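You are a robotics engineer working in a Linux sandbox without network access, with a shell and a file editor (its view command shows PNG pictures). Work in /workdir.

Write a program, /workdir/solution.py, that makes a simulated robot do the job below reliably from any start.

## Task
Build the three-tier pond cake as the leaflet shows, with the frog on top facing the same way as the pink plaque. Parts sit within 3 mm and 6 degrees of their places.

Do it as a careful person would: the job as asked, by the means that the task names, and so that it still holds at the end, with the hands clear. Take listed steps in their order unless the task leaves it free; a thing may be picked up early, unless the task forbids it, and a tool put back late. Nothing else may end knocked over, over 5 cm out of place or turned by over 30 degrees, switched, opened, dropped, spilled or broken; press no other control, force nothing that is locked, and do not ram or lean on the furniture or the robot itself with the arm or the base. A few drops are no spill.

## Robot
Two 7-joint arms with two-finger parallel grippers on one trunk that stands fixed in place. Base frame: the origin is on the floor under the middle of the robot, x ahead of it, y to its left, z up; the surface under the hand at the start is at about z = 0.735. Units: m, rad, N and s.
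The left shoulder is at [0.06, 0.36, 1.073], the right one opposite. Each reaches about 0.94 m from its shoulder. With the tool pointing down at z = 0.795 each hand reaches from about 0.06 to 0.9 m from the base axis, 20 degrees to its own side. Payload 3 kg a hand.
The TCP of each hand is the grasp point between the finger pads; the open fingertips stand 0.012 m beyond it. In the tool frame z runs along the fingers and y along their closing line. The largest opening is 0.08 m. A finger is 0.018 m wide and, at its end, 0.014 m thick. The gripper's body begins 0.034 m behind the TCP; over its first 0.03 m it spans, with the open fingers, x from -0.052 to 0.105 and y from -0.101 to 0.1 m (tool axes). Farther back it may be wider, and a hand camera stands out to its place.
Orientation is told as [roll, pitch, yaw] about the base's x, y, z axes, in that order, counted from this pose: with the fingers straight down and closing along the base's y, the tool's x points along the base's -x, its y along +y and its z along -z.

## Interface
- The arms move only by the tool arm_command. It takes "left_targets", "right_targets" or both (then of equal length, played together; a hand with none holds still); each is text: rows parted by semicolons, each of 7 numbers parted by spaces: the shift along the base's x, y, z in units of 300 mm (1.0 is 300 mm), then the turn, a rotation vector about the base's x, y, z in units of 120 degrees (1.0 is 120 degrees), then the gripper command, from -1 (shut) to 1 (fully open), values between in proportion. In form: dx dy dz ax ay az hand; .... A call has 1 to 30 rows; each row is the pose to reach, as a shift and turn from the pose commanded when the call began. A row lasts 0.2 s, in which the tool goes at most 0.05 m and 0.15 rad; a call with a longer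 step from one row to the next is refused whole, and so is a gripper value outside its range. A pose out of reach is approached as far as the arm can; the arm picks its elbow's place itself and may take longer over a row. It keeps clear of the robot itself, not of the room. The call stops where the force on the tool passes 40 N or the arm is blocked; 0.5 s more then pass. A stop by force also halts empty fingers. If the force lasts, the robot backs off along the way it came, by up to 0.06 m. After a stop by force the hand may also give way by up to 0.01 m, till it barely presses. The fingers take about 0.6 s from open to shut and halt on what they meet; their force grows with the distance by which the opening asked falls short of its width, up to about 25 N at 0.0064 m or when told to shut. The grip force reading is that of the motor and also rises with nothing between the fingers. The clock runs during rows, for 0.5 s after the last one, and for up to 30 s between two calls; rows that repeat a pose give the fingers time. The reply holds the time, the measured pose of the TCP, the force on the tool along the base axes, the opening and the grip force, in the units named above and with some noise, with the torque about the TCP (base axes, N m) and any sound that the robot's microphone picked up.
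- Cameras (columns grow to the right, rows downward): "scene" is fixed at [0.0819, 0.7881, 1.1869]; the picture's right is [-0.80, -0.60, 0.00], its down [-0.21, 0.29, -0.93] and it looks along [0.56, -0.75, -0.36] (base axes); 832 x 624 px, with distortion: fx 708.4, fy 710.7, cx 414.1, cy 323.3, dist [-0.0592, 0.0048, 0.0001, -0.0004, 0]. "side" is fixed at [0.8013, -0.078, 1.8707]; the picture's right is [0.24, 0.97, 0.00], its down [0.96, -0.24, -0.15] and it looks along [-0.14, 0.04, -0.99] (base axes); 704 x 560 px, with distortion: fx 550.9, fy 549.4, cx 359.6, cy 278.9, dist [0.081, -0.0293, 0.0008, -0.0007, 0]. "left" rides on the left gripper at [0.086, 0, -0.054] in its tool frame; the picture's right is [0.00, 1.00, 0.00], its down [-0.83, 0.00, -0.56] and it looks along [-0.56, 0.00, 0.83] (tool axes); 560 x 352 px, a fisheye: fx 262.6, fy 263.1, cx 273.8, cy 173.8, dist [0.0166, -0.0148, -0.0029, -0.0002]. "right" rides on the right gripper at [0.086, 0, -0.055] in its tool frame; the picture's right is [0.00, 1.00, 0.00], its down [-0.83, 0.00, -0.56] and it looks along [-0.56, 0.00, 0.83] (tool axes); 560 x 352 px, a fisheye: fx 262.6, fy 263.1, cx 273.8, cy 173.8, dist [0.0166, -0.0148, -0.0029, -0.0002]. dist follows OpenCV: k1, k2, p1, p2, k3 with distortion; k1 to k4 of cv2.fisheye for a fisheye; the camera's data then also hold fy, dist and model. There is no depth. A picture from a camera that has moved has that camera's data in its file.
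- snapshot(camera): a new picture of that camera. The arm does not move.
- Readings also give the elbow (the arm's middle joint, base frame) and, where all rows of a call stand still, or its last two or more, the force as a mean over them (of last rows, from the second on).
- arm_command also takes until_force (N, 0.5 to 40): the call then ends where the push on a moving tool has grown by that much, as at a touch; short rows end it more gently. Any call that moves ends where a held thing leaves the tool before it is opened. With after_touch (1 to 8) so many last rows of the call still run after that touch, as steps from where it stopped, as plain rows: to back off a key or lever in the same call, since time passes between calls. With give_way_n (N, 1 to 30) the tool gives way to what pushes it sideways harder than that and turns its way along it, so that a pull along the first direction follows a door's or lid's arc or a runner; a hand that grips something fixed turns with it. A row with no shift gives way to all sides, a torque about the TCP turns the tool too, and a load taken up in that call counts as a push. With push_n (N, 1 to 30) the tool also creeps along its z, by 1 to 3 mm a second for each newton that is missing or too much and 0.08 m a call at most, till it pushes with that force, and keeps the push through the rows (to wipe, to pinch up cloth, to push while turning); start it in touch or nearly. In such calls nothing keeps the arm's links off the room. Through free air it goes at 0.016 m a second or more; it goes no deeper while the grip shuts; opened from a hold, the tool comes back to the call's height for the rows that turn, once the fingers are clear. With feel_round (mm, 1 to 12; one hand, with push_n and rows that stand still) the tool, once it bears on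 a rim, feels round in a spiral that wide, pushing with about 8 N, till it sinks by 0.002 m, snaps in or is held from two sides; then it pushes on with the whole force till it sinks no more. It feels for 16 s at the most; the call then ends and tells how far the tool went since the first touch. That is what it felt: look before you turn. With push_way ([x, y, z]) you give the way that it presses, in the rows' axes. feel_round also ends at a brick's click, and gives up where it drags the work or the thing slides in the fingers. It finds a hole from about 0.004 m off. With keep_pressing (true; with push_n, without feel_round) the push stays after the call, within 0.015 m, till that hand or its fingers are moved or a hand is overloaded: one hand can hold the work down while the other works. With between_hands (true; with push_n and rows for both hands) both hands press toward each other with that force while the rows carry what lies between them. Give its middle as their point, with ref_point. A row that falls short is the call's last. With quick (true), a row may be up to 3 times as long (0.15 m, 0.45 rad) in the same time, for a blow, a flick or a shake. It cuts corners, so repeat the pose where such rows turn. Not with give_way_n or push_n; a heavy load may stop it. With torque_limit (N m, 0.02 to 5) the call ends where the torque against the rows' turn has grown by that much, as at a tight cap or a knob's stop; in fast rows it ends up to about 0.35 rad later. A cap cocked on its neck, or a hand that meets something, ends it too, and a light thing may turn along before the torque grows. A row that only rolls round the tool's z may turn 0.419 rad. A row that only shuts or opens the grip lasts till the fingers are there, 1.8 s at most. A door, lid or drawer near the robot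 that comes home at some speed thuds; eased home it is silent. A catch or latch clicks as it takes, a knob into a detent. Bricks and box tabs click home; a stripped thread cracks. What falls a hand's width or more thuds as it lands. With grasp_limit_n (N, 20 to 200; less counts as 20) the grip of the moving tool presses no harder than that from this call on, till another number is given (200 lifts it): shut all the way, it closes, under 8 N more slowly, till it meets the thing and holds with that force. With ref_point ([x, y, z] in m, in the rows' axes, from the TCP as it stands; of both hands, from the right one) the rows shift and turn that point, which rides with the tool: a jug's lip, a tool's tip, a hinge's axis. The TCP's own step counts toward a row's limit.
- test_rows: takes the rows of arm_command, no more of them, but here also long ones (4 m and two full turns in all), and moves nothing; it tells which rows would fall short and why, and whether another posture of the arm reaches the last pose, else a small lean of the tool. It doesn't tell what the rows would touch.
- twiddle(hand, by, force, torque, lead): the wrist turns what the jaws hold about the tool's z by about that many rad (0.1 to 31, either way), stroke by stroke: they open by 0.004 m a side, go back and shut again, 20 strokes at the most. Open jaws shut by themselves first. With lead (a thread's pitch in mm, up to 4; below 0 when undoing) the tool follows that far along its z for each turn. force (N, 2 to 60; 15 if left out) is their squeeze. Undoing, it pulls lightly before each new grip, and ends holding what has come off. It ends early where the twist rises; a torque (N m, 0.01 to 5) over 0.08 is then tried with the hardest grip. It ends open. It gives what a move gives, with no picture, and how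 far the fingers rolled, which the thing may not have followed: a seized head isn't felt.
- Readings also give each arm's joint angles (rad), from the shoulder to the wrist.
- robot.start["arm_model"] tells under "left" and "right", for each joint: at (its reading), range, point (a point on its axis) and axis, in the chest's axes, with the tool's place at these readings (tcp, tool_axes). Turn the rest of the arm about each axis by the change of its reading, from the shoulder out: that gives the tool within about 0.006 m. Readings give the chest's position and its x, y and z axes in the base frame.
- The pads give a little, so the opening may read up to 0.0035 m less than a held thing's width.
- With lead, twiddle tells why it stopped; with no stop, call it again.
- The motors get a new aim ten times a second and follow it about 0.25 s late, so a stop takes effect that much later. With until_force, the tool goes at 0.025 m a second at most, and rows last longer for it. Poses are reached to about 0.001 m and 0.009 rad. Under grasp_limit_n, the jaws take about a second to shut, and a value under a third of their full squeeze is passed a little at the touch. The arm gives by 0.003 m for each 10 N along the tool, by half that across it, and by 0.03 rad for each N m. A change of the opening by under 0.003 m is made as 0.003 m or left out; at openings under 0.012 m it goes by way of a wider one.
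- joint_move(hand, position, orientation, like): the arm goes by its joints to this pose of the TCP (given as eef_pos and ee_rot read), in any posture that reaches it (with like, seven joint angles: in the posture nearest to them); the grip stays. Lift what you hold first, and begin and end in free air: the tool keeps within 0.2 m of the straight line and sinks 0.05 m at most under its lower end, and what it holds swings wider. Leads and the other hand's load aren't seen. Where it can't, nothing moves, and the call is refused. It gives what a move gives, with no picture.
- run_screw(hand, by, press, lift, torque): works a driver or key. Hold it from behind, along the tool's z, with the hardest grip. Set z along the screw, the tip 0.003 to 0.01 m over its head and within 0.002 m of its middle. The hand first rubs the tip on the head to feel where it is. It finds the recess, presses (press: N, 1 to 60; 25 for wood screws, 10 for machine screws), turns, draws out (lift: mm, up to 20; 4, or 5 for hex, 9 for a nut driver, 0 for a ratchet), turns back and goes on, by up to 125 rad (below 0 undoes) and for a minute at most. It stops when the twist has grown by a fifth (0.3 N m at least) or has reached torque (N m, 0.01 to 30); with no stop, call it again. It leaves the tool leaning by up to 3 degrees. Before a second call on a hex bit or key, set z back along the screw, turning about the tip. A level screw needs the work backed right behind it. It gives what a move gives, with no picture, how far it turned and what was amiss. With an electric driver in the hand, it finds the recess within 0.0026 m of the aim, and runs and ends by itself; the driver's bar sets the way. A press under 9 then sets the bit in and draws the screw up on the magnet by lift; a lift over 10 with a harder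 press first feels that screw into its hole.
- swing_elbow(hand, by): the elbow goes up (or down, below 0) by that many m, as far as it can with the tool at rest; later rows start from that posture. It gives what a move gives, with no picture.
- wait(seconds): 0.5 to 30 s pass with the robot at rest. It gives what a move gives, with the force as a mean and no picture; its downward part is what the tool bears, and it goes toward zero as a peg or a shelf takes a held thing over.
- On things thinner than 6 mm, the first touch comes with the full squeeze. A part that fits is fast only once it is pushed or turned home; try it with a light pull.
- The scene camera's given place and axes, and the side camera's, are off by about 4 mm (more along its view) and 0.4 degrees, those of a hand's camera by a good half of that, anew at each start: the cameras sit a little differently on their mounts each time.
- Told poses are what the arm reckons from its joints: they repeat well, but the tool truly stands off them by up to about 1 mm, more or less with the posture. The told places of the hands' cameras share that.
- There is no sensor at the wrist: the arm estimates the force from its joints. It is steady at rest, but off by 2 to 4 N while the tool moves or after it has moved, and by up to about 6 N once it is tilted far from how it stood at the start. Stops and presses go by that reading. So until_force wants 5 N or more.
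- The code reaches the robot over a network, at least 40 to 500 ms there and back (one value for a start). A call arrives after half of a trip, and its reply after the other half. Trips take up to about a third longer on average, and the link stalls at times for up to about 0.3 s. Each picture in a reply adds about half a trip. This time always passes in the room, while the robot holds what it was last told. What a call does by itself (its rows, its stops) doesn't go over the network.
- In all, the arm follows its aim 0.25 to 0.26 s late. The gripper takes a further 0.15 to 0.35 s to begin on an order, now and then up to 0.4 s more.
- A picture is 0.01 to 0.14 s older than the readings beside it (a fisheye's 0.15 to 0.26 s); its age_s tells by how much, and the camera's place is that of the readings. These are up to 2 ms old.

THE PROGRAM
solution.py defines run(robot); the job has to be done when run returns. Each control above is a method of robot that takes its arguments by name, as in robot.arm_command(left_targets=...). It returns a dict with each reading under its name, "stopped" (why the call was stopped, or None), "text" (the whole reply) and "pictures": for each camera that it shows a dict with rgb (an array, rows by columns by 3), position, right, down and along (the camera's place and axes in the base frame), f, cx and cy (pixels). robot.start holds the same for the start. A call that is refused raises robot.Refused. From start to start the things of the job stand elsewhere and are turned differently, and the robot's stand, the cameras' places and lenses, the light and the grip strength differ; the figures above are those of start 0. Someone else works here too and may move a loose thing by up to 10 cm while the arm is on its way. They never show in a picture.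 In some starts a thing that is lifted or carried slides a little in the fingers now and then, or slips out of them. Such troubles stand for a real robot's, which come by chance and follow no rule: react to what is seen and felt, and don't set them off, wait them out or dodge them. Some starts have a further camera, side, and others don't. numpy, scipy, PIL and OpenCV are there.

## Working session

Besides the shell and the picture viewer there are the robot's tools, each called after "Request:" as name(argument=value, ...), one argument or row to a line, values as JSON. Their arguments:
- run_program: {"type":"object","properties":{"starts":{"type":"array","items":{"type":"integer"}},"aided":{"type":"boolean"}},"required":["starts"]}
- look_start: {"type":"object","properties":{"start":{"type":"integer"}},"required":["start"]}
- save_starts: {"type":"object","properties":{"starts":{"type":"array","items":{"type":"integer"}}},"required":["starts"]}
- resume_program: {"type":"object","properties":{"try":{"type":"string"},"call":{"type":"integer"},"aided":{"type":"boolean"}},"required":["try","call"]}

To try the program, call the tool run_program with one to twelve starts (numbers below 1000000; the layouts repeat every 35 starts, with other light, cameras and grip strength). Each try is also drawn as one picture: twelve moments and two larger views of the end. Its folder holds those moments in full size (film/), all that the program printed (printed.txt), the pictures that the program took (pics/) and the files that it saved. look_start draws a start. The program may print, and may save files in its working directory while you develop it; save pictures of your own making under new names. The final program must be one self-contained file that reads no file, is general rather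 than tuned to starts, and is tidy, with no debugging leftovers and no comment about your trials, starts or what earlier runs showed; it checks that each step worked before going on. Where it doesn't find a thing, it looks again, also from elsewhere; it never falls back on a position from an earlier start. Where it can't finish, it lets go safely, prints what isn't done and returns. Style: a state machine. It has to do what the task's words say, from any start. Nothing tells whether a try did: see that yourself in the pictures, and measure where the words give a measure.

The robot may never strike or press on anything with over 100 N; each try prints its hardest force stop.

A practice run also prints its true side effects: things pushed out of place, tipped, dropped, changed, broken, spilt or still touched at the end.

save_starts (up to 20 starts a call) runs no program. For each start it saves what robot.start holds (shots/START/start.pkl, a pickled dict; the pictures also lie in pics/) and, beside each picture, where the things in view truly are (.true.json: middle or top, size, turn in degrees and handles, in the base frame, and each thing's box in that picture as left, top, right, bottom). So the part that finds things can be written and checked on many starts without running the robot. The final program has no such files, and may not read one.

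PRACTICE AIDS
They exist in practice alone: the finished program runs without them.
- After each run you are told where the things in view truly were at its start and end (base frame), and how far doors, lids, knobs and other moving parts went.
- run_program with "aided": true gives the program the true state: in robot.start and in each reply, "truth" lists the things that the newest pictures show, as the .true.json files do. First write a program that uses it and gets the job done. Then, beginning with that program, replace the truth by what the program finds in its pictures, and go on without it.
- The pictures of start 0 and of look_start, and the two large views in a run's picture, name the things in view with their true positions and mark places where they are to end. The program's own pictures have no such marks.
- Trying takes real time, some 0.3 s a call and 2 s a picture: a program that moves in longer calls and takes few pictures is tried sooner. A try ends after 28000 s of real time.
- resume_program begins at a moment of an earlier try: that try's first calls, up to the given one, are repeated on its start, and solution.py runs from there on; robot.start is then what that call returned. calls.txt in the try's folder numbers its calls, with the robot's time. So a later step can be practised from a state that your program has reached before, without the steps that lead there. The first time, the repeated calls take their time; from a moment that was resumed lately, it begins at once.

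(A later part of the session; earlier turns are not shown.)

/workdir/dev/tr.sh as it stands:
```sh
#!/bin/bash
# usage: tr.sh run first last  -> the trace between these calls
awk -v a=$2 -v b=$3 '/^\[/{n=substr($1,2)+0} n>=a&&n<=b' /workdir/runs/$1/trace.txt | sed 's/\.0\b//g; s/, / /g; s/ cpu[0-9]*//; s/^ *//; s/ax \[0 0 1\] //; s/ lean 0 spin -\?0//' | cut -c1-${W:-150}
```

```bash
cd /workdir; cat src/h_plan.py
```

```text
# ---------------------------------------------------------------- room to move

# The hand in its tool frame.
FINGER = Shape([block((-9, 9), (0, 14), (-6, 12)), block((-10, 10), (4, 20), (-16, -6)),
                block((-11, 11), (8, 26), (-34, -16))]).surface(5 * MM)
PALM = Shape([block((-22, 22), (-102, 102), (-110, -34)), block((-52, -22), (-25, 25), (-82, -43)),
              block((75, 112), (-15, 15), (-82, -50)), block((22, 80), (-8, 8), (-105, -65))]).surface(9 * MM)
CUFF = Shape([drum(50, -170, -105), block((-25, 25), (-95, 95), (-170, -105))]).surface(18 * MM)
CAMERA = np.array([0.086, 0, -0.054])
CAMERA_SIGHT = np.array([-np.sin(22 * DEG), 0, np.cos(22 * DEG)])
TRUNK_X = 0.178
PARKED = {"left": frame((0.38, 0.50, 1.12), tool_axes(0, 0)), "right": frame((0.40, -0.36, 1.12), tool_axes(0, 0))}
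OTHER = dict(zip(HANDS, HANDS[::-1]))
BALL_RADII = np.array([0.06, 0.065, 0.06, 0.05, 0.065, 0.065, 0.13])


def fingers(opening):
    one = FINGER + (0, opening / 2, 0)
    return np.r_[one, one * (1, -1, 1)]


def arm_balls(hand, links):
    """The middles of the balls that cover an arm from its wrist to its elbow."""
    along, outward = links.fore_axes[..., 0], SIDE[hand] * links.fore_axes[..., 1]
    return np.stack([links.flange, links.wrist, links.wrist + 0.07 * outward, links.wrist + 0.06 * outward - 0.12 * along,
                     (2 * links.wrist + links.elbow) / 3, (links.wrist + 2 * links.elbow) / 3, links.elbow], -2)


def outer_points(hand, links):
    """Points along the whole of an arm and its hand."""
    return np.concatenate([arm_balls(hand, links), apply(links.tool, grid([0.02], [-0.07, 0.07], [-0.06])[0, :, 0])], -2)


def blocked_sight(terrain, eyes, point):
    """From which of these eyes something stands in the way to the point."""
    line = point + np.linspace(0.1, 0.9, 24)[:, None] * (eyes[..., None, :] - point)
    return (line[..., 2] < terrain.top(line)).any(-1)


class Space:
    """The room that an arm has while the other is parked. Only the fingers may come near the target."""

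    def __init__(self, hand, terrain, target=None):
        self.hand, self.others = hand, terrain
        self.terrain = terrain.with_things([target]) if target else terrain
        other = OTHER[hand]
        self.parked = outer_points(other, links_at(other, angles_for(other, PARKED[other])[0]))

    def _arm_clear(self, angles, margin=0.022):
        links = links_at(self.hand, angles)
        balls = arm_balls(self.hand, links)
        clear = (balls[:, :3, 0] > TRUNK_X + margin).all(1)
        for ball, radius in zip(balls.swapaxes(0, 1), BALL_RADII):
            clear &= ball[:, 2] - radius > self.terrain.top(ball, radius + margin)
        apart = np.linalg.norm(outer_points(self.hand, links)[:, :, None] - self.parked, axis=-1)
        return clear & (apart.min((1, 2)) > 0.15 + margin)

    def hand_clear(self, tools, opening, beside=0.0):
        """Which of the tool frames leave the hand its least gaps to all things, and so much more beside them."""
        clear = np.ones(len(tools), bool)
        for terrain, points, radius, height in ((self.others, fingers(opening), 2 * MM, 2.2 * MM),
                                                (self.terrain, CUFF, 14 * MM, 8 * MM), (self.terrain, PALM, 6 * MM, 3 * MM)):
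            clear[clear] = terrain.under(apply(tools[clear], points), radius + beside, height)
        return clear

    def rate(self, tools, opening, watched=None):
        """How awkward each tool frame is for working at the watched point; infinite where it won't do."""
        angles, fit = angles_for(self.hand, tools)
        if fit.any():
            fit[fit] = self._arm_clear(angles[fit])
            fit[fit] = self.hand_clear(tools[fit], opening)
        costs = np.full(len(tools), np.inf)
        if fit.any():
            tools, angles = tools[fit], angles[fit]
            raised, reached = angles_for(self.hand, shifted(tools, UP * 0.12))
            reached &= (abs(raised - angles).max(1) < 0.9) & self._arm_clear(raised)
            _, rise, dip, roll, bend, twist = angles.T
            posture = (0.2 * abs(roll) + 0.05 * abs(twist) + 0.5 * (bend < 0.5) + 3 * np.maximum(0.7 - rise - dip, 0)
                       + 4 * np.maximum(-SIDE[self.hand] * tools[:, 1, 3] - 0.1, 0))
            cramped = sum(cost * ~self.hand_clear(tools, opening, beside * MM) for beside, cost in ((2, 1.5), (6, 0.4), (12, 0.4)))
            eyes = apply(tools, CAMERA[None])[:, 0] + UP * HOVER
            blind = 0 if watched is None else 2 * blocked_sight(self.others, eyes, watched)
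            costs[fit] = np.where(reached, posture + cramped + blind, np.inf)
        return costs

    def passable(self, first, last, opening, load):
        """Whether the arm's joints may go straight from the first angles to the last, with these points in the hand."""
        angles = np.linspace(first, last, int(abs(last - first).max() / 0.05) + 3)
        tools = links_at(self.hand, angles).tool
        return (self._arm_clear(angles, 0.01).all() and self.hand_clear(tools, opening, -CELL).all()
                and self.terrain.low.under(apply(tools, np.r_[load, fingers(opening), PALM]), 18 * MM, 15 * MM).all())

    def route(self, start, goal, opening, load, low=False):
        """The tool frame to which the arm rises from the start, and its angles along a way from there to over the goal."""
        for bends in ((0, 0), (0, 1), (1, 0), (1, 1), (2, 2)):
            for rise in (0, 0.03, 0.06, 0.1, 0.14, 0.19, 0.25, 0.32):
                level = min(start[2, 3], goal[2, 3]) + rise
                ends = [at_height(end, max(end[2, 3], level)) for end in (start, goal)]
                ways = [self._inward(end)[:bend + 1] for end, bend in zip(ends, bends)]
                angles, reached = angles_for(self.hand, np.array(ways[0] + ways[1][:2][::-1]))
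                if reached[1:].all() and all(self.passable(*leg, opening, load) for leg in zip(angles, angles[1:])):
                    sloped = self._kept_low(start, level, angles, opening, load) if low else None
                    return sloped or (ends[0], angles)
        raise NoWay(f"there is no free way for the {self.hand} arm")

    def _kept_low(self, start, level, angles, opening, load):
        """The same way, climbing to its level on a slope so that a part is no higher than need be; None if that isn't free."""
        for lift, share in itertools.product((0.025, 0.04, 0.055, 0.08), (0.75, 0.5, 0.3)):
            lifted = shifted(start, UP * lift)
            first, crest = angles_for(self.hand, lifted)[0], angles[0] + share * (angles[1] - angles[0])
            if lifted[2, 3] < level - 0.02 and self.passable(first, crest, opening, load):
                return lifted, np.r_[[first, crest], angles[1:]]
        return None

    def _inward(self, tool):
        """The tool frame, one that is drawn toward the middle of the arm's range, and that middle."""
        middle = frame((0.5, SIDE[self.hand] * 0.22, 1.08), tool_axes(0, 0))
        return [tool, shifted(tool, 0.12 * unit((middle - tool)[:3, 3] * (1, 1, 0))), middle]


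# ---------------------------------------------------------------- plans

YAWS = np.arange(24) * 15 * DEG
SPINS = frame(rotation=euler("Z", YAWS))
TILTS = np.array([0, -12, 12, -24, 22, 29, -36, 36, -44, 42, -50, -56]) * DEG
FINE_TILTS = np.arange(-57, 46, 3) * DEG
VIEW_TILTS = np.array([0, -15, 15, 28]) * DEG
HOVER = 0.045
SHALLOW = 0.006
TIP_ROOM = 0.0025
MOST_SET_DOWNS = 3
GRIP_PLAYS = np.array([0.012, 0.006])
SKEWS = np.array([0, 15, -15, 30, -30, 45, -45, 90, 80, -80]) * DEG


@dataclass
class Move:
    """Taking a part with the tool at one frame and letting it go at another: at a seat, or on the table."""
    cost: float
    hand: str
    part: Thing
    pick: np.ndarray
    place: np.ndarray
    opening: float
    seat: Seat = None
    changes: int = 0         # how often its place has been planned anew with the part in the hand


def tilt_cost(tilt):
    return abs(tilt) * (1.5 if tilt > 0 else 1.0)


def grips(part, skew, raised):
    """The width between the jaws, and the ways to take the part: where along its axis, and how far short of it."""
    kind = part.kind
    low, high = kind.body
    if abs(skew) > 1:
        return high + kind.width / 2 * np.cos(skew), [(high / 2, 0)]
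    if part.upright or not kind.topples:
        return kind.width, [(kind.grip, 0), (max(kind.grip, high - 0.011 + raised), SHALLOW)]
    if part.lying and not skew:
        return kind.width, [(kind.grip, 0), (low + 0.008, 0)]
    return kind.width * np.cos(skew) + (high - low) * abs(np.sin(skew)), [((low + high) / 2, 0)]


def pick_batches(space, part, skews, tilts=TILTS, raised=0.0, offsets=(0,)):
    """Batches of tool frames round the part, with their costs and the opening. A skew grips a lying part askew."""
    axis = part.pose[:3, 2]
    if part.lying:
        bearings = bearing_of(axis) + np.array([[0], [np.pi]])
    else:
        bearings = YAWS[None] + bearing_of(part.pose[:3, 0] if part.kind.keyed else part.middle - SHOULDERS[space.hand])
    if not (part.lying and part.kind.topples):
        skews = offsets = (0,)
    lowest = space.others.top(part.middle) + 0.012 * np.cos(tilts) + 0.009 * abs(np.sin(tilts)) + TIP_ROOM + raised
    for skew in skews:
        width, ways = grips(part, skew, raised)
        wanting, axes = np.ones((len(tilts), len(bearings)), bool), tool_axes(bearings + skew, tilts[:, None, None])
        for (place, short), play, offset in itertools.product(ways, GRIP_PLAYS[GRIP_PLAYS < WIDE - width], offsets):
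            point = part.pose[:3, 3] + axis * place
            points = point + UP * np.maximum(lowest - point[2], 0)[:, None, None, None] + offset * heading(bearings + skew)
            tools = (frame(points, axes) @ frame(-UP * short))[wanting]
            costs = space.rate(tools.reshape(-1, 4, 4), width + play, part.middle + UP * part.kind.width / 2)
            costs = costs.reshape(tools.shape[:2]) + 2 * abs(skew) + 200 * (GRIP_PLAYS[0] - play + short + abs(offset))
            for (row, column), batch, cost in zip(np.argwhere(wanting), tools, costs):
                if np.isfinite(cost).any():
                    wanting[row, column] = False
                    yield batch, cost + tilt_cost(tilts[row]), width + play


def picks(space, part, skews=(0,)):
    """The usual grips of the part, the best first; where it stands too tight for those, higher ones in finer steps."""
    batches = list(pick_batches(space, part, skews)) or pick_batches(space, part, skews, FINE_TILTS, 3.5 * MM, (0, 5 * MM, -5 * MM))
    return sorted(batches, key=lambda batch: batch[1].min())


def follow(tool, planned, part):
    """The tool frame moved along with a part from its planned pose to its present one."""
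    column = 2 if part.lying else 0
    before, after = (bearing_of(thing.pose[:3, column]) for thing in (planned, part))
    rotation = turn(UP * (after - before) * (part.lying or part.kind.keyed))
    return frame(part.middle + rotation @ (tool[:3, 3] - planned.middle), rotation @ tool[:3, :3])


def centred(grip, kind):
    """A part's pose in the tool's frame once the jaws have pushed its axis into their middle plane."""
    axis, point = grip[:3, 2], grip[:3, 3] + kind.grip * grip[:3, 2]
    rotation = turn(np.cross(axis, unit(axis * (1, 0, 1)))) @ grip[:3, :3]
    return frame(point * (1, 0, 1) - kind.grip * rotation[:, 2], rotation)


def seat_places(space, seat, goal, hold, opening):
    """The tool's frames, and their costs, that put a part held like this into its seat, for each turn of it."""
    tools = goal @ SPINS @ hold
    return tools, space.rate(tools, opening, goal[:3, 3] + UP * (seat.kind.pin + 4 * MM))


def allowed_turns(kind):
    """Which of the 24 turns of a part leave it right for its seat."""
    return np.cos(2 * np.pi * YAWS / kind.repeat) > 0.9999 if kind.keyed else np.ones(len(YAWS), bool)


class Planner:
    """Chooses grips, places and viewpoints. The luck in its choices keeps it from repeating a plan that has failed."""

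    def __init__(self, world, arms, luck=0.0, seed=0):
        self.world, self.arms, self.luck, self.random = world, arms, luck, np.random.default_rng(seed)

    def _spaces(self, part, but):
        terrain = self.world.terrain(but=[but])
        return [Space(hand, terrain, part) for hand in HANDS]

    def _extra(self, hand, shape):
        return self.luck * self.random.random(shape) + 0.2 * self.arms[hand].at(PARKED[hand], 0.01, 0.1)

    def direct(self, part, seats, stands_for=None):
        """For each of these seats to which the part can go straight, the best move."""
        best = {}
        for space in self._spaces(part, stands_for or part):
            for tools, costs, opening in picks(space, part):
                hold = np.linalg.inv(part.pose) @ tools[0]
                allowed = allowed_turns(part.kind)[np.arange(len(YAWS)) - np.arange(len(tools))[:, None]]
                for seat in seats:
                    least = best[seat].cost if seat in best else np.inf
                    if hold[2, 2] < -0.35 and costs.min() < least:
                        places, place_costs = seat_places(space, seat, self.world.seat_pose(seat), hold, opening)
                        total = np.where(allowed, costs[:, None] + place_costs + self._extra(space.hand, allowed.shape), np.inf)
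                        pick, place = np.unravel_index(total.argmin(), total.shape)
                        if total[pick, place] < least:
                            best[seat] = Move(total[pick, place], space.hand, part, tools[pick], places[place], opening, seat)
        return best

    def free_spots(self, part):
        """The roomiest spots of the table."""
        points = map_points(2)
        bare = self.world.terrain(but=[part]).top(points) < TABLE_Z + 1 * MM
        room = ndimage.distance_transform_edt(bare) * 2 * CELL
        handy = np.minimum(room, 0.1) - 0.2 * np.hypot(points[..., 0] - 0.55, abs(points[..., 1]) - 0.25)
        usable = self.world.over_table(points, 0.025 + part.kind.footprint) & (room > 0.008 + part.kind.footprint)
        return list(itertools.islice(peaks((handy + 1) * usable, points, 0.07, 0), 10))

    @staticmethod
    def set_downs(space, kind, grip, opening, spots):
        """Ways to put a part, held like this, on the table: cost, tool frame and the part as it will rest."""
        upright = np.arctan2(-grip[0, 2], -grip[2, 2])
        tilts = wrap(upright + np.array([0, 90, -90, 77, -77, 103, -103, 180]) * DEG) if abs(grip[1, 2]) < 0.9 else TILTS[:3]
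        for spot, tilt in itertools.product(spots, tilts[abs(tilts) < 70 * DEG]):
            tools = frame(rotation=tool_axes(YAWS[::2], tilt))
            pose = tools[0] @ grip
            if 0.27 < abs(pose[2, 2]) < 0.99 or not kind.topples and pose[2, 2] < 0.99:
                continue
            low = min(apply(pose, kind.shape.hull)[:, 2].min() + kind.fringe * (abs(pose[2, 2]) < 0.5),
                      apply(tools[0], fingers(opening))[:, 2].min() - TIP_ROOM)
            middles = apply(tools @ grip, UP[None] * np.mean(kind.body))[:, 0]
            tools = shifted(tools, spot - middles * (1, 1, 0) - UP * low)
            costs = space.rate(tools, opening, spot + UP * 0.02) + tilt_cost(tilt)
            for index in np.argsort(costs)[:np.isfinite(costs).sum()]:
                yield costs[index], tools[index], at_rest(Thing(kind, tools[index] @ grip))

    def onward(self, move, tool, seats):
        """A new end for a move whose part is held by the tool at this frame: one of the seats, or else the table."""
        part, hold = move.part, np.linalg.inv(move.part.pose) @ tool
        space, move = Space(move.hand, self.world.terrain(but=[part])), replace(move, changes=move.changes + 1)
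        for seat in seats if hold[2, 2] < -0.35 else ():
            places, costs = seat_places(space, seat, self.world.seat_pose(seat), hold, move.opening)
            costs = np.where(allowed_turns(part.kind), costs + self._extra(move.hand, len(costs)), np.inf)
            if np.isfinite(costs).any():
                return replace(move, place=places[costs.argmin()], seat=seat)
        spots = self.random.permutation(self.free_spots(part)) if move.changes > 2 else self.free_spots(part)
        return next((replace(move, place=place, seat=None)
                     for _, place, _ in self.set_downs(space, part.kind, np.linalg.inv(hold), move.opening, spots)), None)

    def _table_moves(self, part):
        """Moves that put the part on a free spot, each with the part as it will rest there."""
        spots = self.free_spots(part)
        options = [(costs.min(), space, tools[costs.argmin()], opening) for space in self._spaces(part, part)
                   for tools, costs, opening in picks(space, part, SKEWS)]
        options.sort(key=lambda option: option[0] + self._extra(option[1].hand, ()))
        for pick_cost, space, pick, opening in options:
            grip = np.linalg.inv(pick) @ part.pose
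            for cost, place, rested in self.set_downs(Space(space.hand, space.others), part.kind, grip, opening, spots):
                yield Move(pick_cost + cost, space.hand, part, pick, place, opening), rested

    def by_the_rack(self, part, seats):
        """A move that stands a lying part up in a hole from where it can go straight to a seat, or None."""
        world = self.world
        moves = sorted(self.direct(part, world.free_holes(part.kind)).values(), key=lambda move: move.cost) if part.lying else ()
        return next((move for move in moves if self.direct(Thing(part.kind, world.seat_pose(move.seat)), seats, part)), None)

    def by_the_table(self, part, seats):
        """A move to the table from where the part can go straight to one of the seats, or None."""
        tried, found = [], []
        for move, rested in self._table_moves(part):
            if not rested.upside_down and not any(alike(rested, other, 0.02, 25 * DEG) for other in tried):
                tried.append(rested)
                onward = [other.cost for other in self.direct(rested, seats, stands_for=part).values()]
                found += [(move.cost + min(onward) + rested.upright, move)] if onward else []
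            if len(found) > 3 or len(tried) > 40:
                break
        return min(found, key=lambda item: item[0])[1] if found else None

    def aside(self, part):
        """A move of the part to a free spot elsewhere, or None. If it can be helped, it won't be upside down there."""
        spare = None
        for move, rested in self._table_moves(part):
            if gap(rested.middle, part.middle) > 0.06 or part.upside_down and not rested.upside_down:
                if not rested.upside_down:
                    return move
                spare = spare or move
        return spare

    def _shared_out(self, parts, seats):
        """The direct moves with which most of the parts get a seat each; the nearest seats are left for the others."""
        options = [self.direct(part, [seat for seat in seats if seat.kind is part.kind]) for part in parts]
        spare = [100 + 100 * self.world.seat_pose(seat)[0, 3] for seat in seats]
        costs = [[moves[seat].cost if seat in moves else cost + 100 * (seat.kind is not part.kind)
                  for seat, cost in zip(seats, spare)] for part, moves in zip(parts, options)]
        pairs = zip(*linear_sum_assignment(np.reshape(costs, (len(parts), len(seats)))))
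        return [options[row][seats[column]] for row, column in pairs if costs[row][column] < 100]

    def _detour(self, part, seats):
        """A first move for a part that can't go straight to any of the seats, or None."""
        seats = [seat for seat in seats if seat.kind is part.kind]
        move = self.by_the_rack(part, seats) or self.by_the_table(part, seats)
        if not move and part.lying:
            move = self.by_the_table(part, self.world.rack_seats(part.kind))
        return move or (self.aside(part) if part.upside_down else None)

    def _gets_boxed_in(self, part):
        """Whether no hand will get at the part where it is, once the cake has grown."""
        world = self.world
        step = next(seat.step for seat in world.seats if seat.kind is part.kind)
        built = [Thing(seat.kind, world.seat_pose(seat)) for seat in world.seats if seat.step <= step]
        terrain = world.furniture.with_things([world.cake, world.racks, world.leaflet] + built)
        return not any(next(pick_batches(Space(hand, terrain, part), part, SKEWS), None) for hand in HANDS)

    def rescue(self):
        """A move that takes a part away from the cake's side while that is still possible, or None."""
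        near = [part for kind in PARTS for part in self.world.loose(kind) if part.set_downs < MOST_SET_DOWNS
                and part.pose[2, 3] < TABLE_Z + 0.04 and gap(part.middle, self.world.cake.middle) < 0.3]
        return next(filter(None, (self.aside(part) for part in near if self._gets_boxed_in(part))), None)

    def next_move(self, seats):
        """A move toward filling one of these seats. The hardest go first, while the cake has most room."""
        parts = [part for kind in PARTS if any(seat.kind is kind for seat in seats) for part in self.world.loose(kind)]
        moves = self._shared_out(parts, seats)
        stuck = [part for part in parts if all(move.part is not part for move in moves)]
        for part in stuck:
            if not (part.upright and moves) and part.set_downs < 2 * MOST_SET_DOWNS and (move := self._detour(part, seats)):
                return move
        if moves:
            return max(moves, key=lambda move: move.cost + 5 * (not move.part.upright) - 4 * self._extra(move.hand, ()))
        others = [other for kind in PARTS for other in self.world.loose(kind) if other not in parts]
        near = [other for other in others if any(gap(other.middle, part.middle) < 0.2 for part in parts)]
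        near.sort(key=lambda other: min(gap(other.middle, part.middle) for part in parts))
        fresh = sorted((part for part in parts + near if part.set_downs < MOST_SET_DOWNS), key=lambda part: part.set_downs)
        return next(filter(None, map(self.aside, fresh)), None)

    def viewpoint(self, point, distance, terrain, sights, hands=HANDS, yaw=None, tilts=VIEW_TILTS):
        """The hand and the tool frame from which to look at a point from about this distance, or None."""
        yaws, tilts, farther, askance = grid(YAWS, tilts, [1, 1.15, 1.3], [0, -0.45, 0.45]).reshape(-1, 4).T
        axes = tool_axes(yaws, tilts)
        eyes = point - (distance * farther)[:, None] * unit(axes @ CAMERA_SIGHT + askance[:, None] * axes[..., 1])
        tools, best = frame(eyes - axes @ CAMERA, axes), (np.inf, None)
        hidden = np.any([blocked_sight(sights, eyes, point + shift) for shift in square(0.01, 0.01)[::2]], 0)
        for hand in hands:
            turned = abs(wrap(yaws - (yaw_of(self.arms[hand].tool) + np.pi if yaw is None else yaw)))
            costs = (abs(tilts) * 2 + (farther - 1) * 5 + abs(askance) * 6 + turned * (0.2 if yaw is None else 1.5)
                     + 3 * self._extra(hand, len(tools)) + np.where(hidden, np.inf, 0) + 4 * max(-SIDE[hand] * point[1], 0))
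            space = Space(hand, terrain)
            for some in np.array_split(np.argsort(costs), 24):
                if costs[some[0]] < best[0]:
                    total = costs[some] + space.rate(tools[some], WIDE)
                    best = min(best, (total.min(), (hand, tools[some[total.argmin()]])), key=lambda item: item[0])
        return best[1]
```

```bash
cd /workdir; cat src/f_arm.py; cat dev/drops.py; cat dev/trace.py | head -80
```

```text
# ---------------------------------------------------------------- arms

# An arm is always used with its elbow up. Its six angles are then: the bearing of its plane, the rise of
# the upper arm, the dip of the forearm, and the wrist's roll, bend and twist.
SHOULDERS = {"left": np.array([0.06, 0.36, 1.073]), "right": np.array([0.06, -0.36, 1.073])}
SIDE = {"left": 1, "right": -1}
UPPER_ARM, FOREARM, WRIST_OFFSET, HAND_LENGTH = 0.3266, 0.3928, 0.088, 0.207
UPPER_KINK, FORE_KINK = 14.6 * DEG, 12.1 * DEG
TWIST_RANGE = (-3.48, 1.91)
HAND_TO_TOOL = np.array([[0.0, 0, 1], [0, 1, 0], [-1, 0, 0]])
WIDE = 0.08
Links = namedtuple("Links", "elbow wrist fore_axes flange tool")


def reach_to(hand, wrist):
    """The first three angles that put the wrist there, and its distance from the shoulder."""
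    line = wrist - SHOULDERS[hand]
    stretch = np.linalg.norm(line, axis=-1)
    slope = np.arcsin(line[..., 2] / stretch)
    rise, dip = (np.arccos(np.clip((a * a + stretch ** 2 - b * b) / (2 * a * stretch), -1, 1))
                 for a, b in ((UPPER_ARM, FOREARM), (FOREARM, UPPER_ARM)))
    return np.arctan2(line[..., 1], line[..., 0]), rise + slope, dip - slope, stretch


def angles_for(hand, tools):
    """The arm's angles at these tool frames, and whether it gets there with room to spare."""
    along, across, front = (axis[..., None, :] for axis in np.moveaxis(tools[..., :3, :3] @ HAND_TO_TOOL.T, -1, 0))
    flange = tools[..., None, :3, 3] - HAND_LENGTH * along

    def solve(twist):
        out = front * np.cos(twist)[..., None] - across * np.sin(twist)[..., None]
        hinge = np.cross(out, along)
        bearing, rise, dip, stretch = reach_to(hand, flange - WRIST_OFFSET * out)
        forearm = heading(bearing) * np.cos(dip + FORE_KINK)[..., None] - UP * np.sin(dip + FORE_KINK)[..., None]
        level = heading(bearing + np.pi / 2)
        roll = np.arctan2(dot(np.cross(level, hinge), forearm), dot(level, hinge))
        bend = np.arctan2(dot(forearm, out), dot(forearm, along))
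        return np.stack(np.broadcast_arrays(bearing, rise, dip, roll, bend, twist), -1), dot(forearm, hinge), stretch

    twists = SIDE[hand] * np.linspace(*TWIST_RANGE, 28)
    angles, skew, _ = solve(twists)
    roots = (skew[..., 1:] * skew[..., :-1] <= 0) & (angles[..., 1:, 4] > -0.6)
    best = np.where(roots, abs(angles[..., 1:, 3]), 9).argmin(-1)[..., None]
    before, after = (abs(np.take_along_axis(skew, best + k, -1)) for k in (0, 1))
    angles, _, stretch = solve(twists[best] + (twists[1] - twists[0]) * before / (before + after + 1e-12))
    angles, stretch = angles[..., 0, :], stretch[..., 0]
    roll, bend = abs(angles[..., 3]), angles[..., 4]
    return angles, (roots.any(-1) & (stretch > 0.23) & (stretch < 0.714) & (bend > -0.4) & (bend < 2.8)
                    & (roll < np.where(bend > 0.3, 2.3, 0.5)))


def links_at(hand, angles):
    bearing, rise, dip, roll, bend, twist = np.moveaxis(angles, -1, 0)
    elbow = SHOULDERS[hand] + UPPER_ARM * euler("ZY", bearing, -rise)[..., 0]
    wrist = elbow + FOREARM * euler("ZY", bearing, dip)[..., 0]
    fore_axes = euler("ZYX", bearing, dip + FORE_KINK, roll)
    flange = wrist + WRIST_OFFSET * (fore_axes @ euler("Y", bend))[..., 2]
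    axes = fore_axes @ euler("YX", bend, -twist) @ HAND_TO_TOOL
    return Links(elbow, wrist, fore_axes, flange, frame(flange + HAND_LENGTH * axes[..., 2], axes))


def joints_of(hand, angles):
    """The robot's seven joint angles for the arm's six."""
    bearing, rise, dip, roll, bend, twist = angles
    side = SIDE[hand]
    return [float(q) for q in (-side * bearing, np.pi / 2 - rise - UPPER_KINK, 0, rise + dip + UPPER_KINK + FORE_KINK,
                               -side * roll, bend, side * twist)]


def told_pose(picture):
    u, _, v = np.linalg.svd(np.array([picture["right"], picture["down"], picture["along"]], float).T)
    return frame(picture["position"], u @ v)


def way_between(first, last):
    """The shift and the rotation vector from one frame to another."""
    return last[:3, 3] - first[:3, 3], Rotation.from_matrix(last[:3, :3] @ first[:3, :3].T).as_rotvec()


class Arm:
    """An arm with its gripper and its camera. Its rows count from its aim, the pose last commanded."""

    def __init__(self, robot, hand):
        self.robot, self.hand = robot, hand
        self._read(robot.start)
        self.aim, self.asked = self.tool, WIDE
        self.camera = np.linalg.inv(self.tool) @ told_pose(robot.start["pictures"][hand])

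    def _read(self, reply):
        roll, pitch, yaw = reply[f"{self.hand}_ee_rot"]
        self.tool = frame(reply[f"{self.hand}_eef_pos"], tool_axes(yaw, -pitch, roll))
        self.opening = reply[f"{self.hand}_opening"]
        self.stopped = reply.get("stopped")
        self.still = True

    def at(self, tool, shift, angle):
        way = way_between(self.tool, tool)
        return np.linalg.norm(way[0]) < shift and np.linalg.norm(way[1]) < angle

    def _rows(self, tool, step=0.04, rest=1, **options):
        """Moves straight to the tool frame; False where the robot stopped on the way."""
        shift, vector = way_between(self.aim, tool)
        count = min(int(max(np.linalg.norm(shift) / step, np.linalg.norm(vector) / 0.12)) + 1, 30 - rest)
        way, jaws = np.r_[shift / 0.3, vector / (120 * DEG)], np.clip(self.asked / 0.04 - 1, -1, 1)
        rows = (np.r_[way * min(k / count, 1), jaws] for k in range(1, count + rest + 1))
        text = ";".join(" ".join(f"{number:.5f}" for number in row) for row in rows)
        self._read(self.robot.arm_command(**{f"{self.hand}_targets": text}, **options))
        share = np.clip((self.tool - self.aim)[:3, 3] @ shift / (shift @ shift + 1e-12), 0, 1) if self.stopped else 1
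        aim = frame(self.aim[:3, 3] + share * shift, turn(share * vector) @ self.aim[:3, :3])
        self.aim = aim if self.at(aim, 3 * MM, 0.03) else self.tool
        return not self.stopped

    def _check(self, tool):
        if self.stopped or not self.at(tool, 0.008, 0.06):
            raise Trouble(f"the {self.hand} arm did not get there: {self.stopped or 'it fell short'}")

    def go(self, tool, step=0.04):
        """Moves straight through free air."""
        if not self.at(tool, 0.001, 0.01):
            self._rows(tool, step)
            self._check(tool)

    def swing(self, first, last):
        """Moves its joints evenly from the first angles to the last, in pieces that the robot accepts."""
        tools = links_at(self.hand, np.linspace(first, last, 15)).tool
        path = tools[:, :3, 3]
        if self.at(tools[-1], 0.002, 0.02):
            return
        if min(path[0, 2], path[-1, 2]) - path[:, 2].min() < 0.03 and abs(path - np.linspace(path[0], path[-1], 15)).max() < 0.12:
            try:
                return self.jump(last)
            except self.robot.Refused:
                if abs(last - first).max() < 0.4:
                    raise
        self.swing(first, (first + last) / 2)
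        self.swing((first + last) / 2, last)

    def jump(self, angles):
        """Moves through free air by its joints."""
        tool = links_at(self.hand, angles).tool
        orientation = Rotation.from_matrix(tool[:3, :3] @ tool_axes(0, 0)).as_euler("xyz")
        self._read(self.robot.joint_move(hand=self.hand, position=tool[:3, 3].tolist(), orientation=orientation.tolist(),
                                         like=joints_of(self.hand, angles)))
        self.aim, self.still = tool if self.at(tool, 3 * MM, 0.03) else self.tool, False
        self._check(tool)

    def settle(self, tool):
        """Moves straight to the tool frame as exactly as it can."""
        if not self.at(tool, 0.5 * MM, 0.008) and self._rows(tool, 0.02) and not self.at(tool, 1.2 * MM, 0.015):
            self.aim = self.tool
            self._rows(tool)
        self._check(tool)

    def feel_to(self, tool, force, step):
        """Moves gently toward the tool frame; False where it met something first."""
        return self._rows(tool, step, rest=0, until_force=force)

    def set_jaws(self, opening):
        self.asked = opening
        self._rows(self.aim, rest=2, grasp_limit_n=20)

    def rest(self):
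        self._read(self.robot.wait(seconds=0.5))

    def look(self):
        if not self.still:
            self.rest()
        return View(self.robot.snapshot(camera=self.hand)["pictures"][self.hand], self)


# ---- development only: lets parts go on their way, to practise the recovery
_DROP = np.random.default_rng(int(_tm.time() * 1000) % 100000)
_DROPPED = []
_route = Job._follow_route
DROP_CHANCE = {"pillar": 0.15, "bulrush": 0.3, "pink lily": 0.15, "yellow lily": 0.15, "white lily": 0.2, "middle tier": 0.3, "small tier": 0.6, "lily pad": 0.6, "frog": 0.7}


def _dropping_route(self, hand, goal, terrain, opening):
    arm = self.arms[hand]
    if self.carried and hand == self.move.hand and self.move.seat and self.move.seat.step and self.move.part.kind not in _DROPPED \
            and _DROP.random() < DROP_CHANCE[self.move.part.kind.name]:
        _DROPPED.append(self.move.part.kind)
        self.arm = arm
        start, angles = Space(hand, terrain).route(arm.tool, goal, arm.opening, apply(self.grip, self.move.part.kind.shape.hull), low=self.move.part.kind.topples)
        arm.go(start)
        path = np.concatenate([np.linspace(a, b, 20) for a, b in zip(angles, angles[1:])])
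        run = np.r_[0, np.cumsum(np.linalg.norm(np.diff(links_at(hand, path).tool[:, :3, 3], axis=0), axis=1))]
        share = _DROP.random() ** 1.5 * 0.95
        k = np.searchsorted(run, share * run[-1])
        for leg in range(k // 20 + 1):
            arm.swing(angles[leg], angles[leg + 1] if leg < k // 20 else path[k])
        print(f"DROP {self.move.part.kind.name} share {share:.2f} from {np.round((arm.tool @ self.grip)[:3, 3] * 1000).tolist()}")
        arm.set_jaws(self.move.opening)
        arm.set_jaws(0)
        raise Trouble("dropped for practice")
    return _route(self, hand, goal, terrain, opening)


Job._follow_route = _dropping_route


# ---- development only: prints what the states measure
_T0 = [0]
_now = lambda job: next((l[2]["t"] for l in reversed(job.robot.log) if "t" in l[2]), 0)
import time as _tm
import builtins as _bi
_TRACE = open("trace.txt", "w", buffering=1)
_LAST = [""]


def print(*a):
    _bi.print(*a, file=_TRACE)
    if str(a[0])[:1] == "[":
        _LAST[0] = str(a[0]).split()[0][1:]
    elif str(a[0])[:1] != " ":
        _bi.print(_LAST[0], *a)


def _fmt(pose):
    return f"{np.round(pose[:3, 3] * 1000, 1).tolist()} ax {np.round(pose[:3, 2], 2).tolist()} yaw {yaw_of(pose) / DEG:.0f}"


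def _wrap_state(name):
    inner = getattr(Job, name)

    def state(self):
        self.robot.tag = (name, self.move and self.move.part.kind.name)
        extra = ""
        if name == "approach":
            m = self.move
            extra = (f"{m.part.kind.name} {m.hand} cost {m.cost:.1f} {_fmt(m.part.pose)} tilt {np.degrees(np.arcsin(-m.pick[2, 0])):.0f}"
                     f"/{np.degrees(np.arcsin(-m.place[2, 0])):.0f} -> {m.seat and np.round(m.seat.place[:2, 3] * 1000).tolist()}")
        print(f"[{len(self.robot.log) - 1} t{_now(self):.0f} cpu{_tm.process_time():.0f}] {name} {extra}")
        try:
            return inner(self)
        finally:
            if name == "insert" and self.grip is not None:
                print(f"    left {((self.arm.tool @ self.grip)[2, 3] - self.world.seat_pose(self.move.seat)[2, 3]) * 1000:.1f} pecks {self.pecks}")
            if name == "grasp":
                print(f"    opening {self.arm.opening * 1000:.1f}")
            if name in ("survey", "calibrate") and self.world:
                import pickle
                pickle.dump(([(t.kind.name, t.pose) for t in self.world.things()], {h: a.camera for h, a in self.arms.items()}), open(f"world_{len(self.robot.log)}.pkl", "wb"))
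    state.__name__ = name
    setattr(Job, name, state)


for _n in "orient calibrate survey plan approach grasp carry align insert put_down release verify recover relocate replan inspect finish".split():
    _wrap_state(_n)
_CALL = [None]


def _spy(owner, name, text):
    inner = getattr(owner, name) if owner else globals()[name]

    def spy(*a, **k):
        before = text(None, *a, **k)
        r = inner(*a, **k)
        print("   ", name, text((r, before), *a, **k))
        return r
    setattr(owner, name, spy) if owner else globals().__setitem__(name, spy)


def _d(a, b, kind):
    A, B = Thing(kind, a), Thing(kind, b)
    return f"d {np.round((A.middle - B.middle) * 1000, 1).tolist()} foot {np.round((a - b)[:3, 3] * 1000, 1).tolist()} lean {np.degrees(np.arccos(np.clip(a[:3, 2] @ b[:3, 2], -1, 1))):.1f} spin {yaw_of(np.linalg.inv(b) @ a) / DEG:.0f}"


_spy(World, "confirm", lambda r, w, v, part, reach: r and f"{part.kind.name} q {r[0].quality:.2f} shown {r[0].shown:.2f} {_d(r[0].pose, part.pose, part.kind)}")
_spy(World, "identify", lambda r, w, v, kind, spot, but=(), propped=False: r and f"{'P ' * propped}{kind.name} at {np.round(spot * 1000).tolist()} from {np.linalg.norm(v[0].eye - spot) * 1000:.0f} v{[x.number for x in v]} q {r[0].quality:.2f} " + (_fmt(r[0].pose) if r[0].pose is not None else ""))
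_spy(World, "refit", lambda r, w, v, c: c.pose if r is None else f"{c.kind.name} {r[0]} {_d(c.pose, r[1], c.kind)} q %.2f shown %.2f" % judge([v], c.kind.shape, c.pose, w.things(but=[c]))[1:])
_spy(None, "find_in_hand", lambda r, v, part, firm, cover: r and f"q {r[0].quality:.2f} shown {r[0].shown:.2f} {_d(r[0].pose, part.pose, part.kind)}")
_spy(None, "find_fixture", lambda r, views, kind, *a: r and f"{kind.name} " + (f"{_fmt(r[0].pose)} q {judge(views, kind.shape, r[0].pose, blur=2.0).quality:.2f}" if r[0] else "None"))
_spy(None, "calibrate", lambda r, views, *a: r and f"{_fmt(r[0][0])} q {[round(float(judge([v], CAKE.shape, r[0][0]).quality), 2) for v in views]}")
_spy(World, "find_cake_again", lambda r, w, views: r and f"{r[0]} {_fmt(w.cake.pose)}")
_lacks = World.lacks


def _told_lacks(self, view, thing):
```

```bash
cd /workdir; W=130 dev/tr.sh 020_start31 585 720 | head -120
```

```text
[589 t958] grasp 
confirm lily pad q 0.98 shown 1.00 d [-0.3 -0.1 -0] foot [-0.3 -0.1 -0]
opening 52.5
[592 t964] carry 
DROP lily pad share 0.71 from [576 163 990]
Setback: dropped for practice
[597 t974] recover 
The lily pad is not where it should be.
[600 t979] relocate 
refit large cake True d [-1.6 0 0] foot [-1.6 0 0] q 1.13 shown 0.31
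[603 t982] survey 
identify lily pad at [581 169 735] from 236 v[606] q 0.92 [577.5 162.8 735] yaw -0
identify lily pad at [578 163 735] from 238 v[606] q 0.92 [577.5 162.8 735] yaw -0
[606 t987] plan 
[606 t987] approach lily pad left cost 1 [577.5 162.8 735] yaw -0 tilt -36/-36 -> [0 0]
confirm lily pad q 1.08 shown 1.00 d [-0.5 -2 0] foot [-0.5 -2 0]
identify lily pad at [578 163 735] from 160 v[610] q 1.08 [577.1 160.9 735] yaw 0
[610 t996] grasp 
confirm lily pad q 1.09 shown 1.00 d [-0.1 0.2 -0] foot [-0.1 0.2 -0]
opening 51
[614 t1004] carry 
[616 t1009] align 
find_in_hand q 0.91 shown 0.84 d [0.2 0.1 -0] foot [0.2 0.1 -0] lean 0.1 spin -0
refit small tier True d [3.7 -0.9 0] foot [3.7 -0.9 0] q 0.38 shown 0.41
find_in_hand q 0.90 shown 0.84 d [-0 0 -0] foot [-0 0 -0] lean 0.1 spin -0
refit small tier True d [1.3 0.1 0] foot [1.3 0.1 0] q 0.45 shown 0.45
find_in_hand q 0.93 shown 0.84 d [-0 -0 -0] foot [-0 -0 -0] lean 0.2 spin 0
refit small tier True d [2.1 -0.2 0] foot [2.1 -0.2 0] q 0.42 shown 0.44
find_in_hand q 0.94 shown 0.84 d [0 0 -0] foot [0 0 -0]
refit small tier True d [1.5 0.3 0] foot [1.5 0.3 0] q 0.41 shown 0.45
[628 t1020] insert 
left 20.4 pecks 1
[631 t1024] align 
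find_in_hand q 0.97 shown 0.84 d [-0 -0 -0] foot [-0 -0 -0]
refit small tier True d [1.6 0.5 0] foot [1.6 0.5 0] q 0.41 shown 0.45
find_in_hand q 0.96 shown 0.84 d [-0 -0 -0] foot [0 -0 -0] lean 0.1 spin -0
refit small tier True d [1.5 0.1 0] foot [1.5 0.1 0] q 0.34 shown 0.45
[634 t1026] insert 
left 20.3 pecks 2
[637 t1030] insert 
left 20.4 pecks 3
[640 t1034] insert 
left 19.9 pecks 4
[643 t1038] insert 
left 20.3 pecks 5
[646 t1042] insert 
left 20.3 pecks 6
[649 t1046] insert 
left 20.3 pecks 7
[652 t1050] insert 
left 20.4 pecks 8
[655 t1054] align 
find_in_hand q 0.98 shown 0.84 d [-0 -0 -0] foot [-0.1 -0 -0] lean 0.3 spin 0
refit small tier True d [6.1 -0.6 0] foot [6.1 -0.6 0] q 0.46 shown 0.44
find_in_hand q 0.95 shown 0.84 d [-0 0 -0] foot [-0 0 -0] lean 0.1 spin -0
refit small tier True d [1.3 0.2 0] foot [1.3 0.2 0] q 0.37 shown 0.45
[658 t1056] insert 
left 20.2 pecks 9
[661 t1060] insert 
left 20 pecks 10
[664 t1064] insert 
left 19.7 pecks 11
[667 t1068] insert 
left 19.5 pecks 12
Setback: the lily pad does not go into its seat
[670 t1072] recover 
[672 t1074] relocate 
refit large cake True d [-2.4 -5.3 0] foot [-2.4 -5.3 0] q 0.31 shown 0.34
[675 t1078] replan 
[675 t1078] carry 
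[676 t1081] align 
find_in_hand q 0.97 shown 0.85 d [-0.1 0 -0] foot [-0.2 0 -0] lean 1.2 spin -0
refit small tier True d [6 3.2 0] foot [6 3.2 0] q 0.48 shown 0.17
find_in_hand q 1.00 shown 0.85 d [0 0 -0] foot [-0 0 -0] lean 0.5 spin -0
refit small tier True d [2.7 1.4 0] foot [2.7 1.4 0] q 0.36 shown 0.43
find_in_hand q 1.01 shown 0.85 d [0 -0 0] foot [-0 -0.1 0] lean 0.1 spin 0
refit small tier True d [3.2 -0.6 0] foot [3.2 -0.6 0] q 0.34 shown 0.45
find_in_hand q 1.01 shown 0.85 d [0 -0 0] foot [-0 -0 0] lean 0.1 spin 0
refit small tier True d [2.3 1.4 0] foot [2.3 1.4 0] q 0.26 shown 0.45
[686 t1090] insert 
left 0.2 pecks 0
[688 t1094] release 
[690 t1097] verify 
refit small tier False d [0 0 0] foot [0 0 0] q -0.04 shown 0.95
confirm lily pad q 0.01 shown 0.98 d [-2.6 1.5 -0] foot [-2.6 1.5 -0]
refit small tier False d [0 0 0] foot [0 0 0] q 0.02 shown 0.85
confirm lily pad q 0.06 shown 0.98 d [0.2 2.9 -0] foot [0.2 2.9 -0]
The lily pad is not where it should be.
[694 t1102] survey 
identify lily pad at [605 21 967] from 250 v[697] q 0.00 
identify lily pad at [625 -23 896] from 192 v[700] q 0.00 
identify lily pad at [649 -51 806] from 165 v[705] q 0.00 
lacks large cake [604.6 6.9 735] yaw -177 v723
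Setback: the cake is not where it was
```

```bash
cd /workdir; W=130 dev/tr.sh 020_start31 540 592 | head -60; cat dev/t_s.py; ls runs/020_start31 | head -30
```

```text
[542 t883] plan 
[542 t883] approach small tier left cost 0.1 [699.2 413.1 735] yaw 0 tilt -0/-0 -> [0 0]
confirm small tier q 0.77 shown 1.00 d [0.2 1.2 0] foot [0.2 1.2 0]
identify small tier at [699 413 735] from 151 v[546] q 0.77 [699.5 414.3 735] yaw -0
[546 t890] grasp 
confirm small tier q 0.42 shown 1.00 d [-1.8 2.6 -0] foot [-1.8 2.6 -0]
opening 54.2
[552 t899] carry 
DROP small tier share 0.48 from [683 208 878]
Setback: dropped for practice
[556 t907] recover 
The small tier is not where it should be.
[559 t912] relocate 
refit large cake True d [-0.3 -0.1 0] foot [-0.3 -0.1 0] q 1.02 shown 0.32
[562 t916] survey 
identify small tier at [681 205 735] from 238 v[565] q 0.91 [684.7 206.5 735] yaw 0
identify small tier at [685 206 735] from 240 v[565] q 0.90 [684.7 206.5 735] yaw 0
[565 t919] plan 
[565 t919] approach small tier left cost 0.1 [684.7 206.5 735] yaw 0 tilt -0/-0 -> [0 0]
confirm small tier q 0.77 shown 1.00 d [0.2 -0 0] foot [0.2 -0 0]
identify small tier at [685 206 735] from 151 v[568] q 0.77 [684.9 206.5 735] yaw -0
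[568 t925] grasp 
confirm small tier q 0.55 shown 1.00 d [0.2 0.4 -0] foot [0.2 0.4 -0]
opening 53.9
[571 t931] carry 
[575 t938] align 
find_in_hand q 0.72 shown 0.77 d [-0.3 -0.3 -0.1] foot [-0.4 -0.4 -0.1] lean 0.5 spin 0
refit middle tier True d [0.2 -0.1 0] foot [0.2 -0.1 0] q 0.96 shown 0.61
find_in_hand q 0.72 shown 0.77 d [-0.3 -0.1 0] foot [-0.4 -0.1 0] lean 0.3 spin -0
refit middle tier True d [-0.2 -0.1 0] foot [-0.2 -0.1 0] q 0.97 shown 0.50
[579 t941] insert 
left 0.3 pecks 0
[581 t946] release 
[583 t950] verify 
refit middle tier True d [0.3 0.9 0] foot [0.3 0.9 0] q 1.14 shown 0.41
confirm small tier q 0.83 shown 1.00 d [0.1 0.2 0] foot [0.1 0.2 0]
[584 t950] plan 
[584 t950] approach lily pad left cost 0.4 [408.6 398.5 735] yaw -0 tilt -24/-24 -> [0 0]
confirm lily pad q 1.08 shown 1.00 d [-0.6 0.7 0] foot [-0.6 0.7 0]
identify lily pad at [409 399 735] from 157 v[589] q 1.08 [408 399.3 735] yaw 0
[589 t958] grasp 
confirm lily pad q 0.98 shown 1.00 d [-0.3 -0.1 -0] foot [-0.3 -0.1 -0]
opening 52.5
[592 t964] carry 
DROP lily pad share 0.71 from [576 163 990]
Setback: dropped for practice
from common import *
V,L=run_views(sys.argv[1])
if len(sys.argv)==2:
    print(' '.join(f"{c}:{v.tag[0][:3]}{'' if not v.tag[1] else '-'+v.tag[1][0]+v.tag[1].split()[-1][0]}" for c,v in V.items())); sys.exit()
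ims=[]
half=int(os.environ.get('H',50)); sc=int(os.environ.get('S',4))
for a in sys.argv[2:]:
    v=V[int(a)]; p=v.part
    items=[(p.kind.shape,p.pose)]
    if v.tag[0] in('align','verify'): items+=[(t.kind.shape,t.pose,(0,0,255)) for t in v.things if t is not p and gap(t.middle,p.middle)<0.12]
    ims.append(draw(v,items,p.middle,half,sc,text=f'{a} {v.tag}'))
sheet(ims,'tmp.png',int(os.environ.get('C',3)))
calls.txt
film
film.png
log.pkl
pics
printed.txt
solution.py
trace.txt
world_27.pkl
world_377.pkl
world_488.pkl
world_543.pkl
world_566.pkl
world_607.pkl
world_724.pkl
world_83.pkl
world_970.pkl
world_984.pkl
```

```bash
cd /workdir; export OPENBLAS_NUM_THREADS=1; python dev/t_s.py 020_start31 | tr ' ' '\n' | awk -F: '$1>570 && $1<730' | tr '\n' ' '; cat dev/common.py
```

```text
576:ali-st 579:ali-st 584:ver-st 589:app-lp 591:gra-lp 603:rel-lp 606:sur-lp 610:app-lp 613:gra-lp 618:ali-lp 621:ali-lp 624:ali-lp 626:ali-lp 632:ali-lp 634:ali-lp 656:ali-lp 658:ali-lp 675:rel-lp 678:ali-lp 681:ali-lp 683:ali-lp 685:ali-lp 691:ver-lp 694:ver-lp 697:sur-lp 700:sur-lp 705:sur-lp 709:sur-lp 712:sur-lp 715:sur-lp 719:sur-lp 723:sur-lp 728:rel-lp import sys, glob, json, pickle, time
sys.path.insert(0,'/workdir/dev')
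from PIL import Image
def _src(names):
    return ''.join(open(f).read() for f in sorted(glob.glob('/workdir/src/*.py')) if f.split('/')[-1][0] in names)
import os
_f='/tmp/_all%d.py'%os.getpid(); open(_f,'w').write(_src('abcdefghijk'))
exec(compile(open(_f).read(),_f,'exec'))
from cam import start as load_start, truth as load_truth
def tool_of(r,h): return frame(r[h+'_eef_pos'],Rotation.from_euler('xyz',r[h+'_ee_rot']).as_matrix()@np.diag([-1.,1,-1]))
from types import SimpleNamespace as NS
def fake_view(p,hand,tool,opening,camera):
    v=View(p,NS(hand=hand,tool=tool,opening=opening,camera=camera)); v.told=v.pose; return v
def told_camera(st,h): return np.linalg.inv(tool_of(st,h))@told_pose(st['pictures'][h])
def start_views(s):
    st=load_start(s)
    return {c:fake_view(st['pictures'][c],c,tool_of(st,c),0.08,told_camera(st,c)) for c in HANDS}
def sheet(ims,out,cols,scale=1):
    h=max(i.shape[0] for i in ims);w=max(i.shape[1] for i in ims); rows=-(-len(ims)//cols)
    W=np.zeros((rows*h,cols*w,3),np.uint8)
    for k,i in enumerate(ims):
        if i.ndim==2: i=np.dstack([i]*3)
        W[k//cols*h:k//cols*h+i.shape[0],k%cols*w:k%cols*w+i.shape[1]]=i
    if scale!=1: W=cv2.resize(W,None,fx=scale,fy=scale,interpolation=cv2.INTER_AREA if scale<1 else cv2.INTER_CUBIC)
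    Image.fromarray(W).save('/workdir/pics/'+out)
def load_run(run):
    """list of (tag, view, truth, hand) for the snapshots of a recorded run, and the log"""
    d=f'/workdir/runs/{run}'; L=pickle.load(open(d+'/log.pkl','rb'))
    files=[f for f in sorted(glob.glob(d+'/pics/*.png'),key=lambda f:int(f.split('/')[-1].split('_')[0]) if f.split('/')[-1][0].isdigit() else -1) if f.split('/')[-1][0].isdigit() and not f.split('/')[-1].startswith('000')]
    out=[]; last=L[0][2]; k=0
    for i,(n,kw,r,tag) in enumerate(L):
        if 'left_eef_pos' in r: last=r
        if n=='snapshot':
            c=kw['camera']; f=files[k]; k+=1; assert f.endswith(c+'.png'),(f,c)
            p=dict(r['pictures'][c]); p['rgb']=np.array(Image.open(f).convert('RGB'))
            if c not in HANDS: continue
            v=fake_view(p,c,tool_of(last,c),last[c+'_opening'],told_camera(L[0][2],c))
            v.picture=p; v.call=i; v.file=f; v.hand=c; v.tag=tag; v.truth=r.get('truth',[])
            out.append(v)
    return out,L
def crop(v,point,half=60,scale=4,im=None):
    u=v.project(np.array(point,float)); im=v.rgb if im is None else im
    M=np.array([[scale,0,scale*(half-u[0])],[0,scale,scale*(half-u[1])]],float)
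    return cv2.warpAffine(im,M,(2*half*scale,2*half*scale),flags=cv2.INTER_CUBIC),M
def draw(v,items,point,half=56,scale=4,gamma=0.8,text=None):
    im,M=crop(v,point,half,scale); im=(255*(im/255)**gamma).astype(np.uint8)
    for it in items:
        t=Trace(v,it[0],it[1]); col=it[2] if len(it)>2 else (255,0,0)
        for u,n,l in zip(t.pixels,t.normals,t.lengths):
            if l<=0: continue
            d=np.array([n[1],-n[0]])*min(l,2)*0.35
            a,b=[tuple(int(x) for x in np.round((M[:,:2]@q+M[:,2])*16)) for q in (u-d,u+d)]
            cv2.line(im,a,b,col,1,cv2.LINE_AA,4)
    if text: cv2.putText(im,str(text),(3,14),0,0.45,(255,255,0),1,cv2.LINE_AA)
    return im
KINDS={k.name:k for k in PARTS+(CAKE,RACKS,LEAFLET)}
def run_views(run):
    V,L=load_run(run); M=None
    if 'mount' in L[V[-1].call][2].get('state',{}):
        c=L[V[-1].call][2]['state']['things'][0][1]; M=calibrate([v for v in V if v.tag[0]=='calibrate'],CAKE.shape,c)[1]
    for v in V:
        st=v.state=L[v.call][2].get('state')
        if st:
            v.pose=v.told@M[v.hand] if M else v.tool@st['camera']
            if st['things']:
                T=[Thing(KINDS[n],p.copy()) for n,p in st['things']]; v.things=T
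                v.part=T[st['part']] if st['part'] not in (None,False) else None
                if v.part and st['grip'] is not None: v.part.pose=v.tool@st['grip']
    return {v.call:v for v in V},L
def world_of(v):
    W=World(*v.things[:3]); W.parts=v.things[3:]; W.open_seats(); return W
def calls(L,a,b):
    for i in range(a,b):
        n,kw,r,tag=L[i]
        if n=='snapshot': print(i,'snap',kw['camera'],tag); continue
        if 'refused' in r: print(i,n,kw,r); continue
        h=kw.get('hand') or ('left' if 'left_targets' in kw else 'right')
        rows=kw.get(h+'_targets','').split(';')
        print(i,n[:5],tag and tag[0],h[0],len(rows),{k:v for k,v in kw.items() if k in('until_force',)},f"t{r['t']:.1f}",np.round(np.array(r[h+'_eef_pos'])*1000,1),np.round(r[h+'_ee_rot'],3),'F',np.round(r[h+'_ft_force'],1),f"o{r[h+'_opening']*1000:.1f}",r.get('stopped') or '')
```

```bash
cd /workdir; export OPENBLAS_NUM_THREADS=1; H=110 S=2 C=3 python dev/t_s.py 020_start31 584 603 618 626 675 691
```

```text
Traceback (most recent call last):
  File "/workdir/dev/t_s.py", line 9, in <module>
    items=[(p.kind.shape,p.pose)]
            ^^^^^^
AttributeError: 'NoneType' object has no attribute 'kind'
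```

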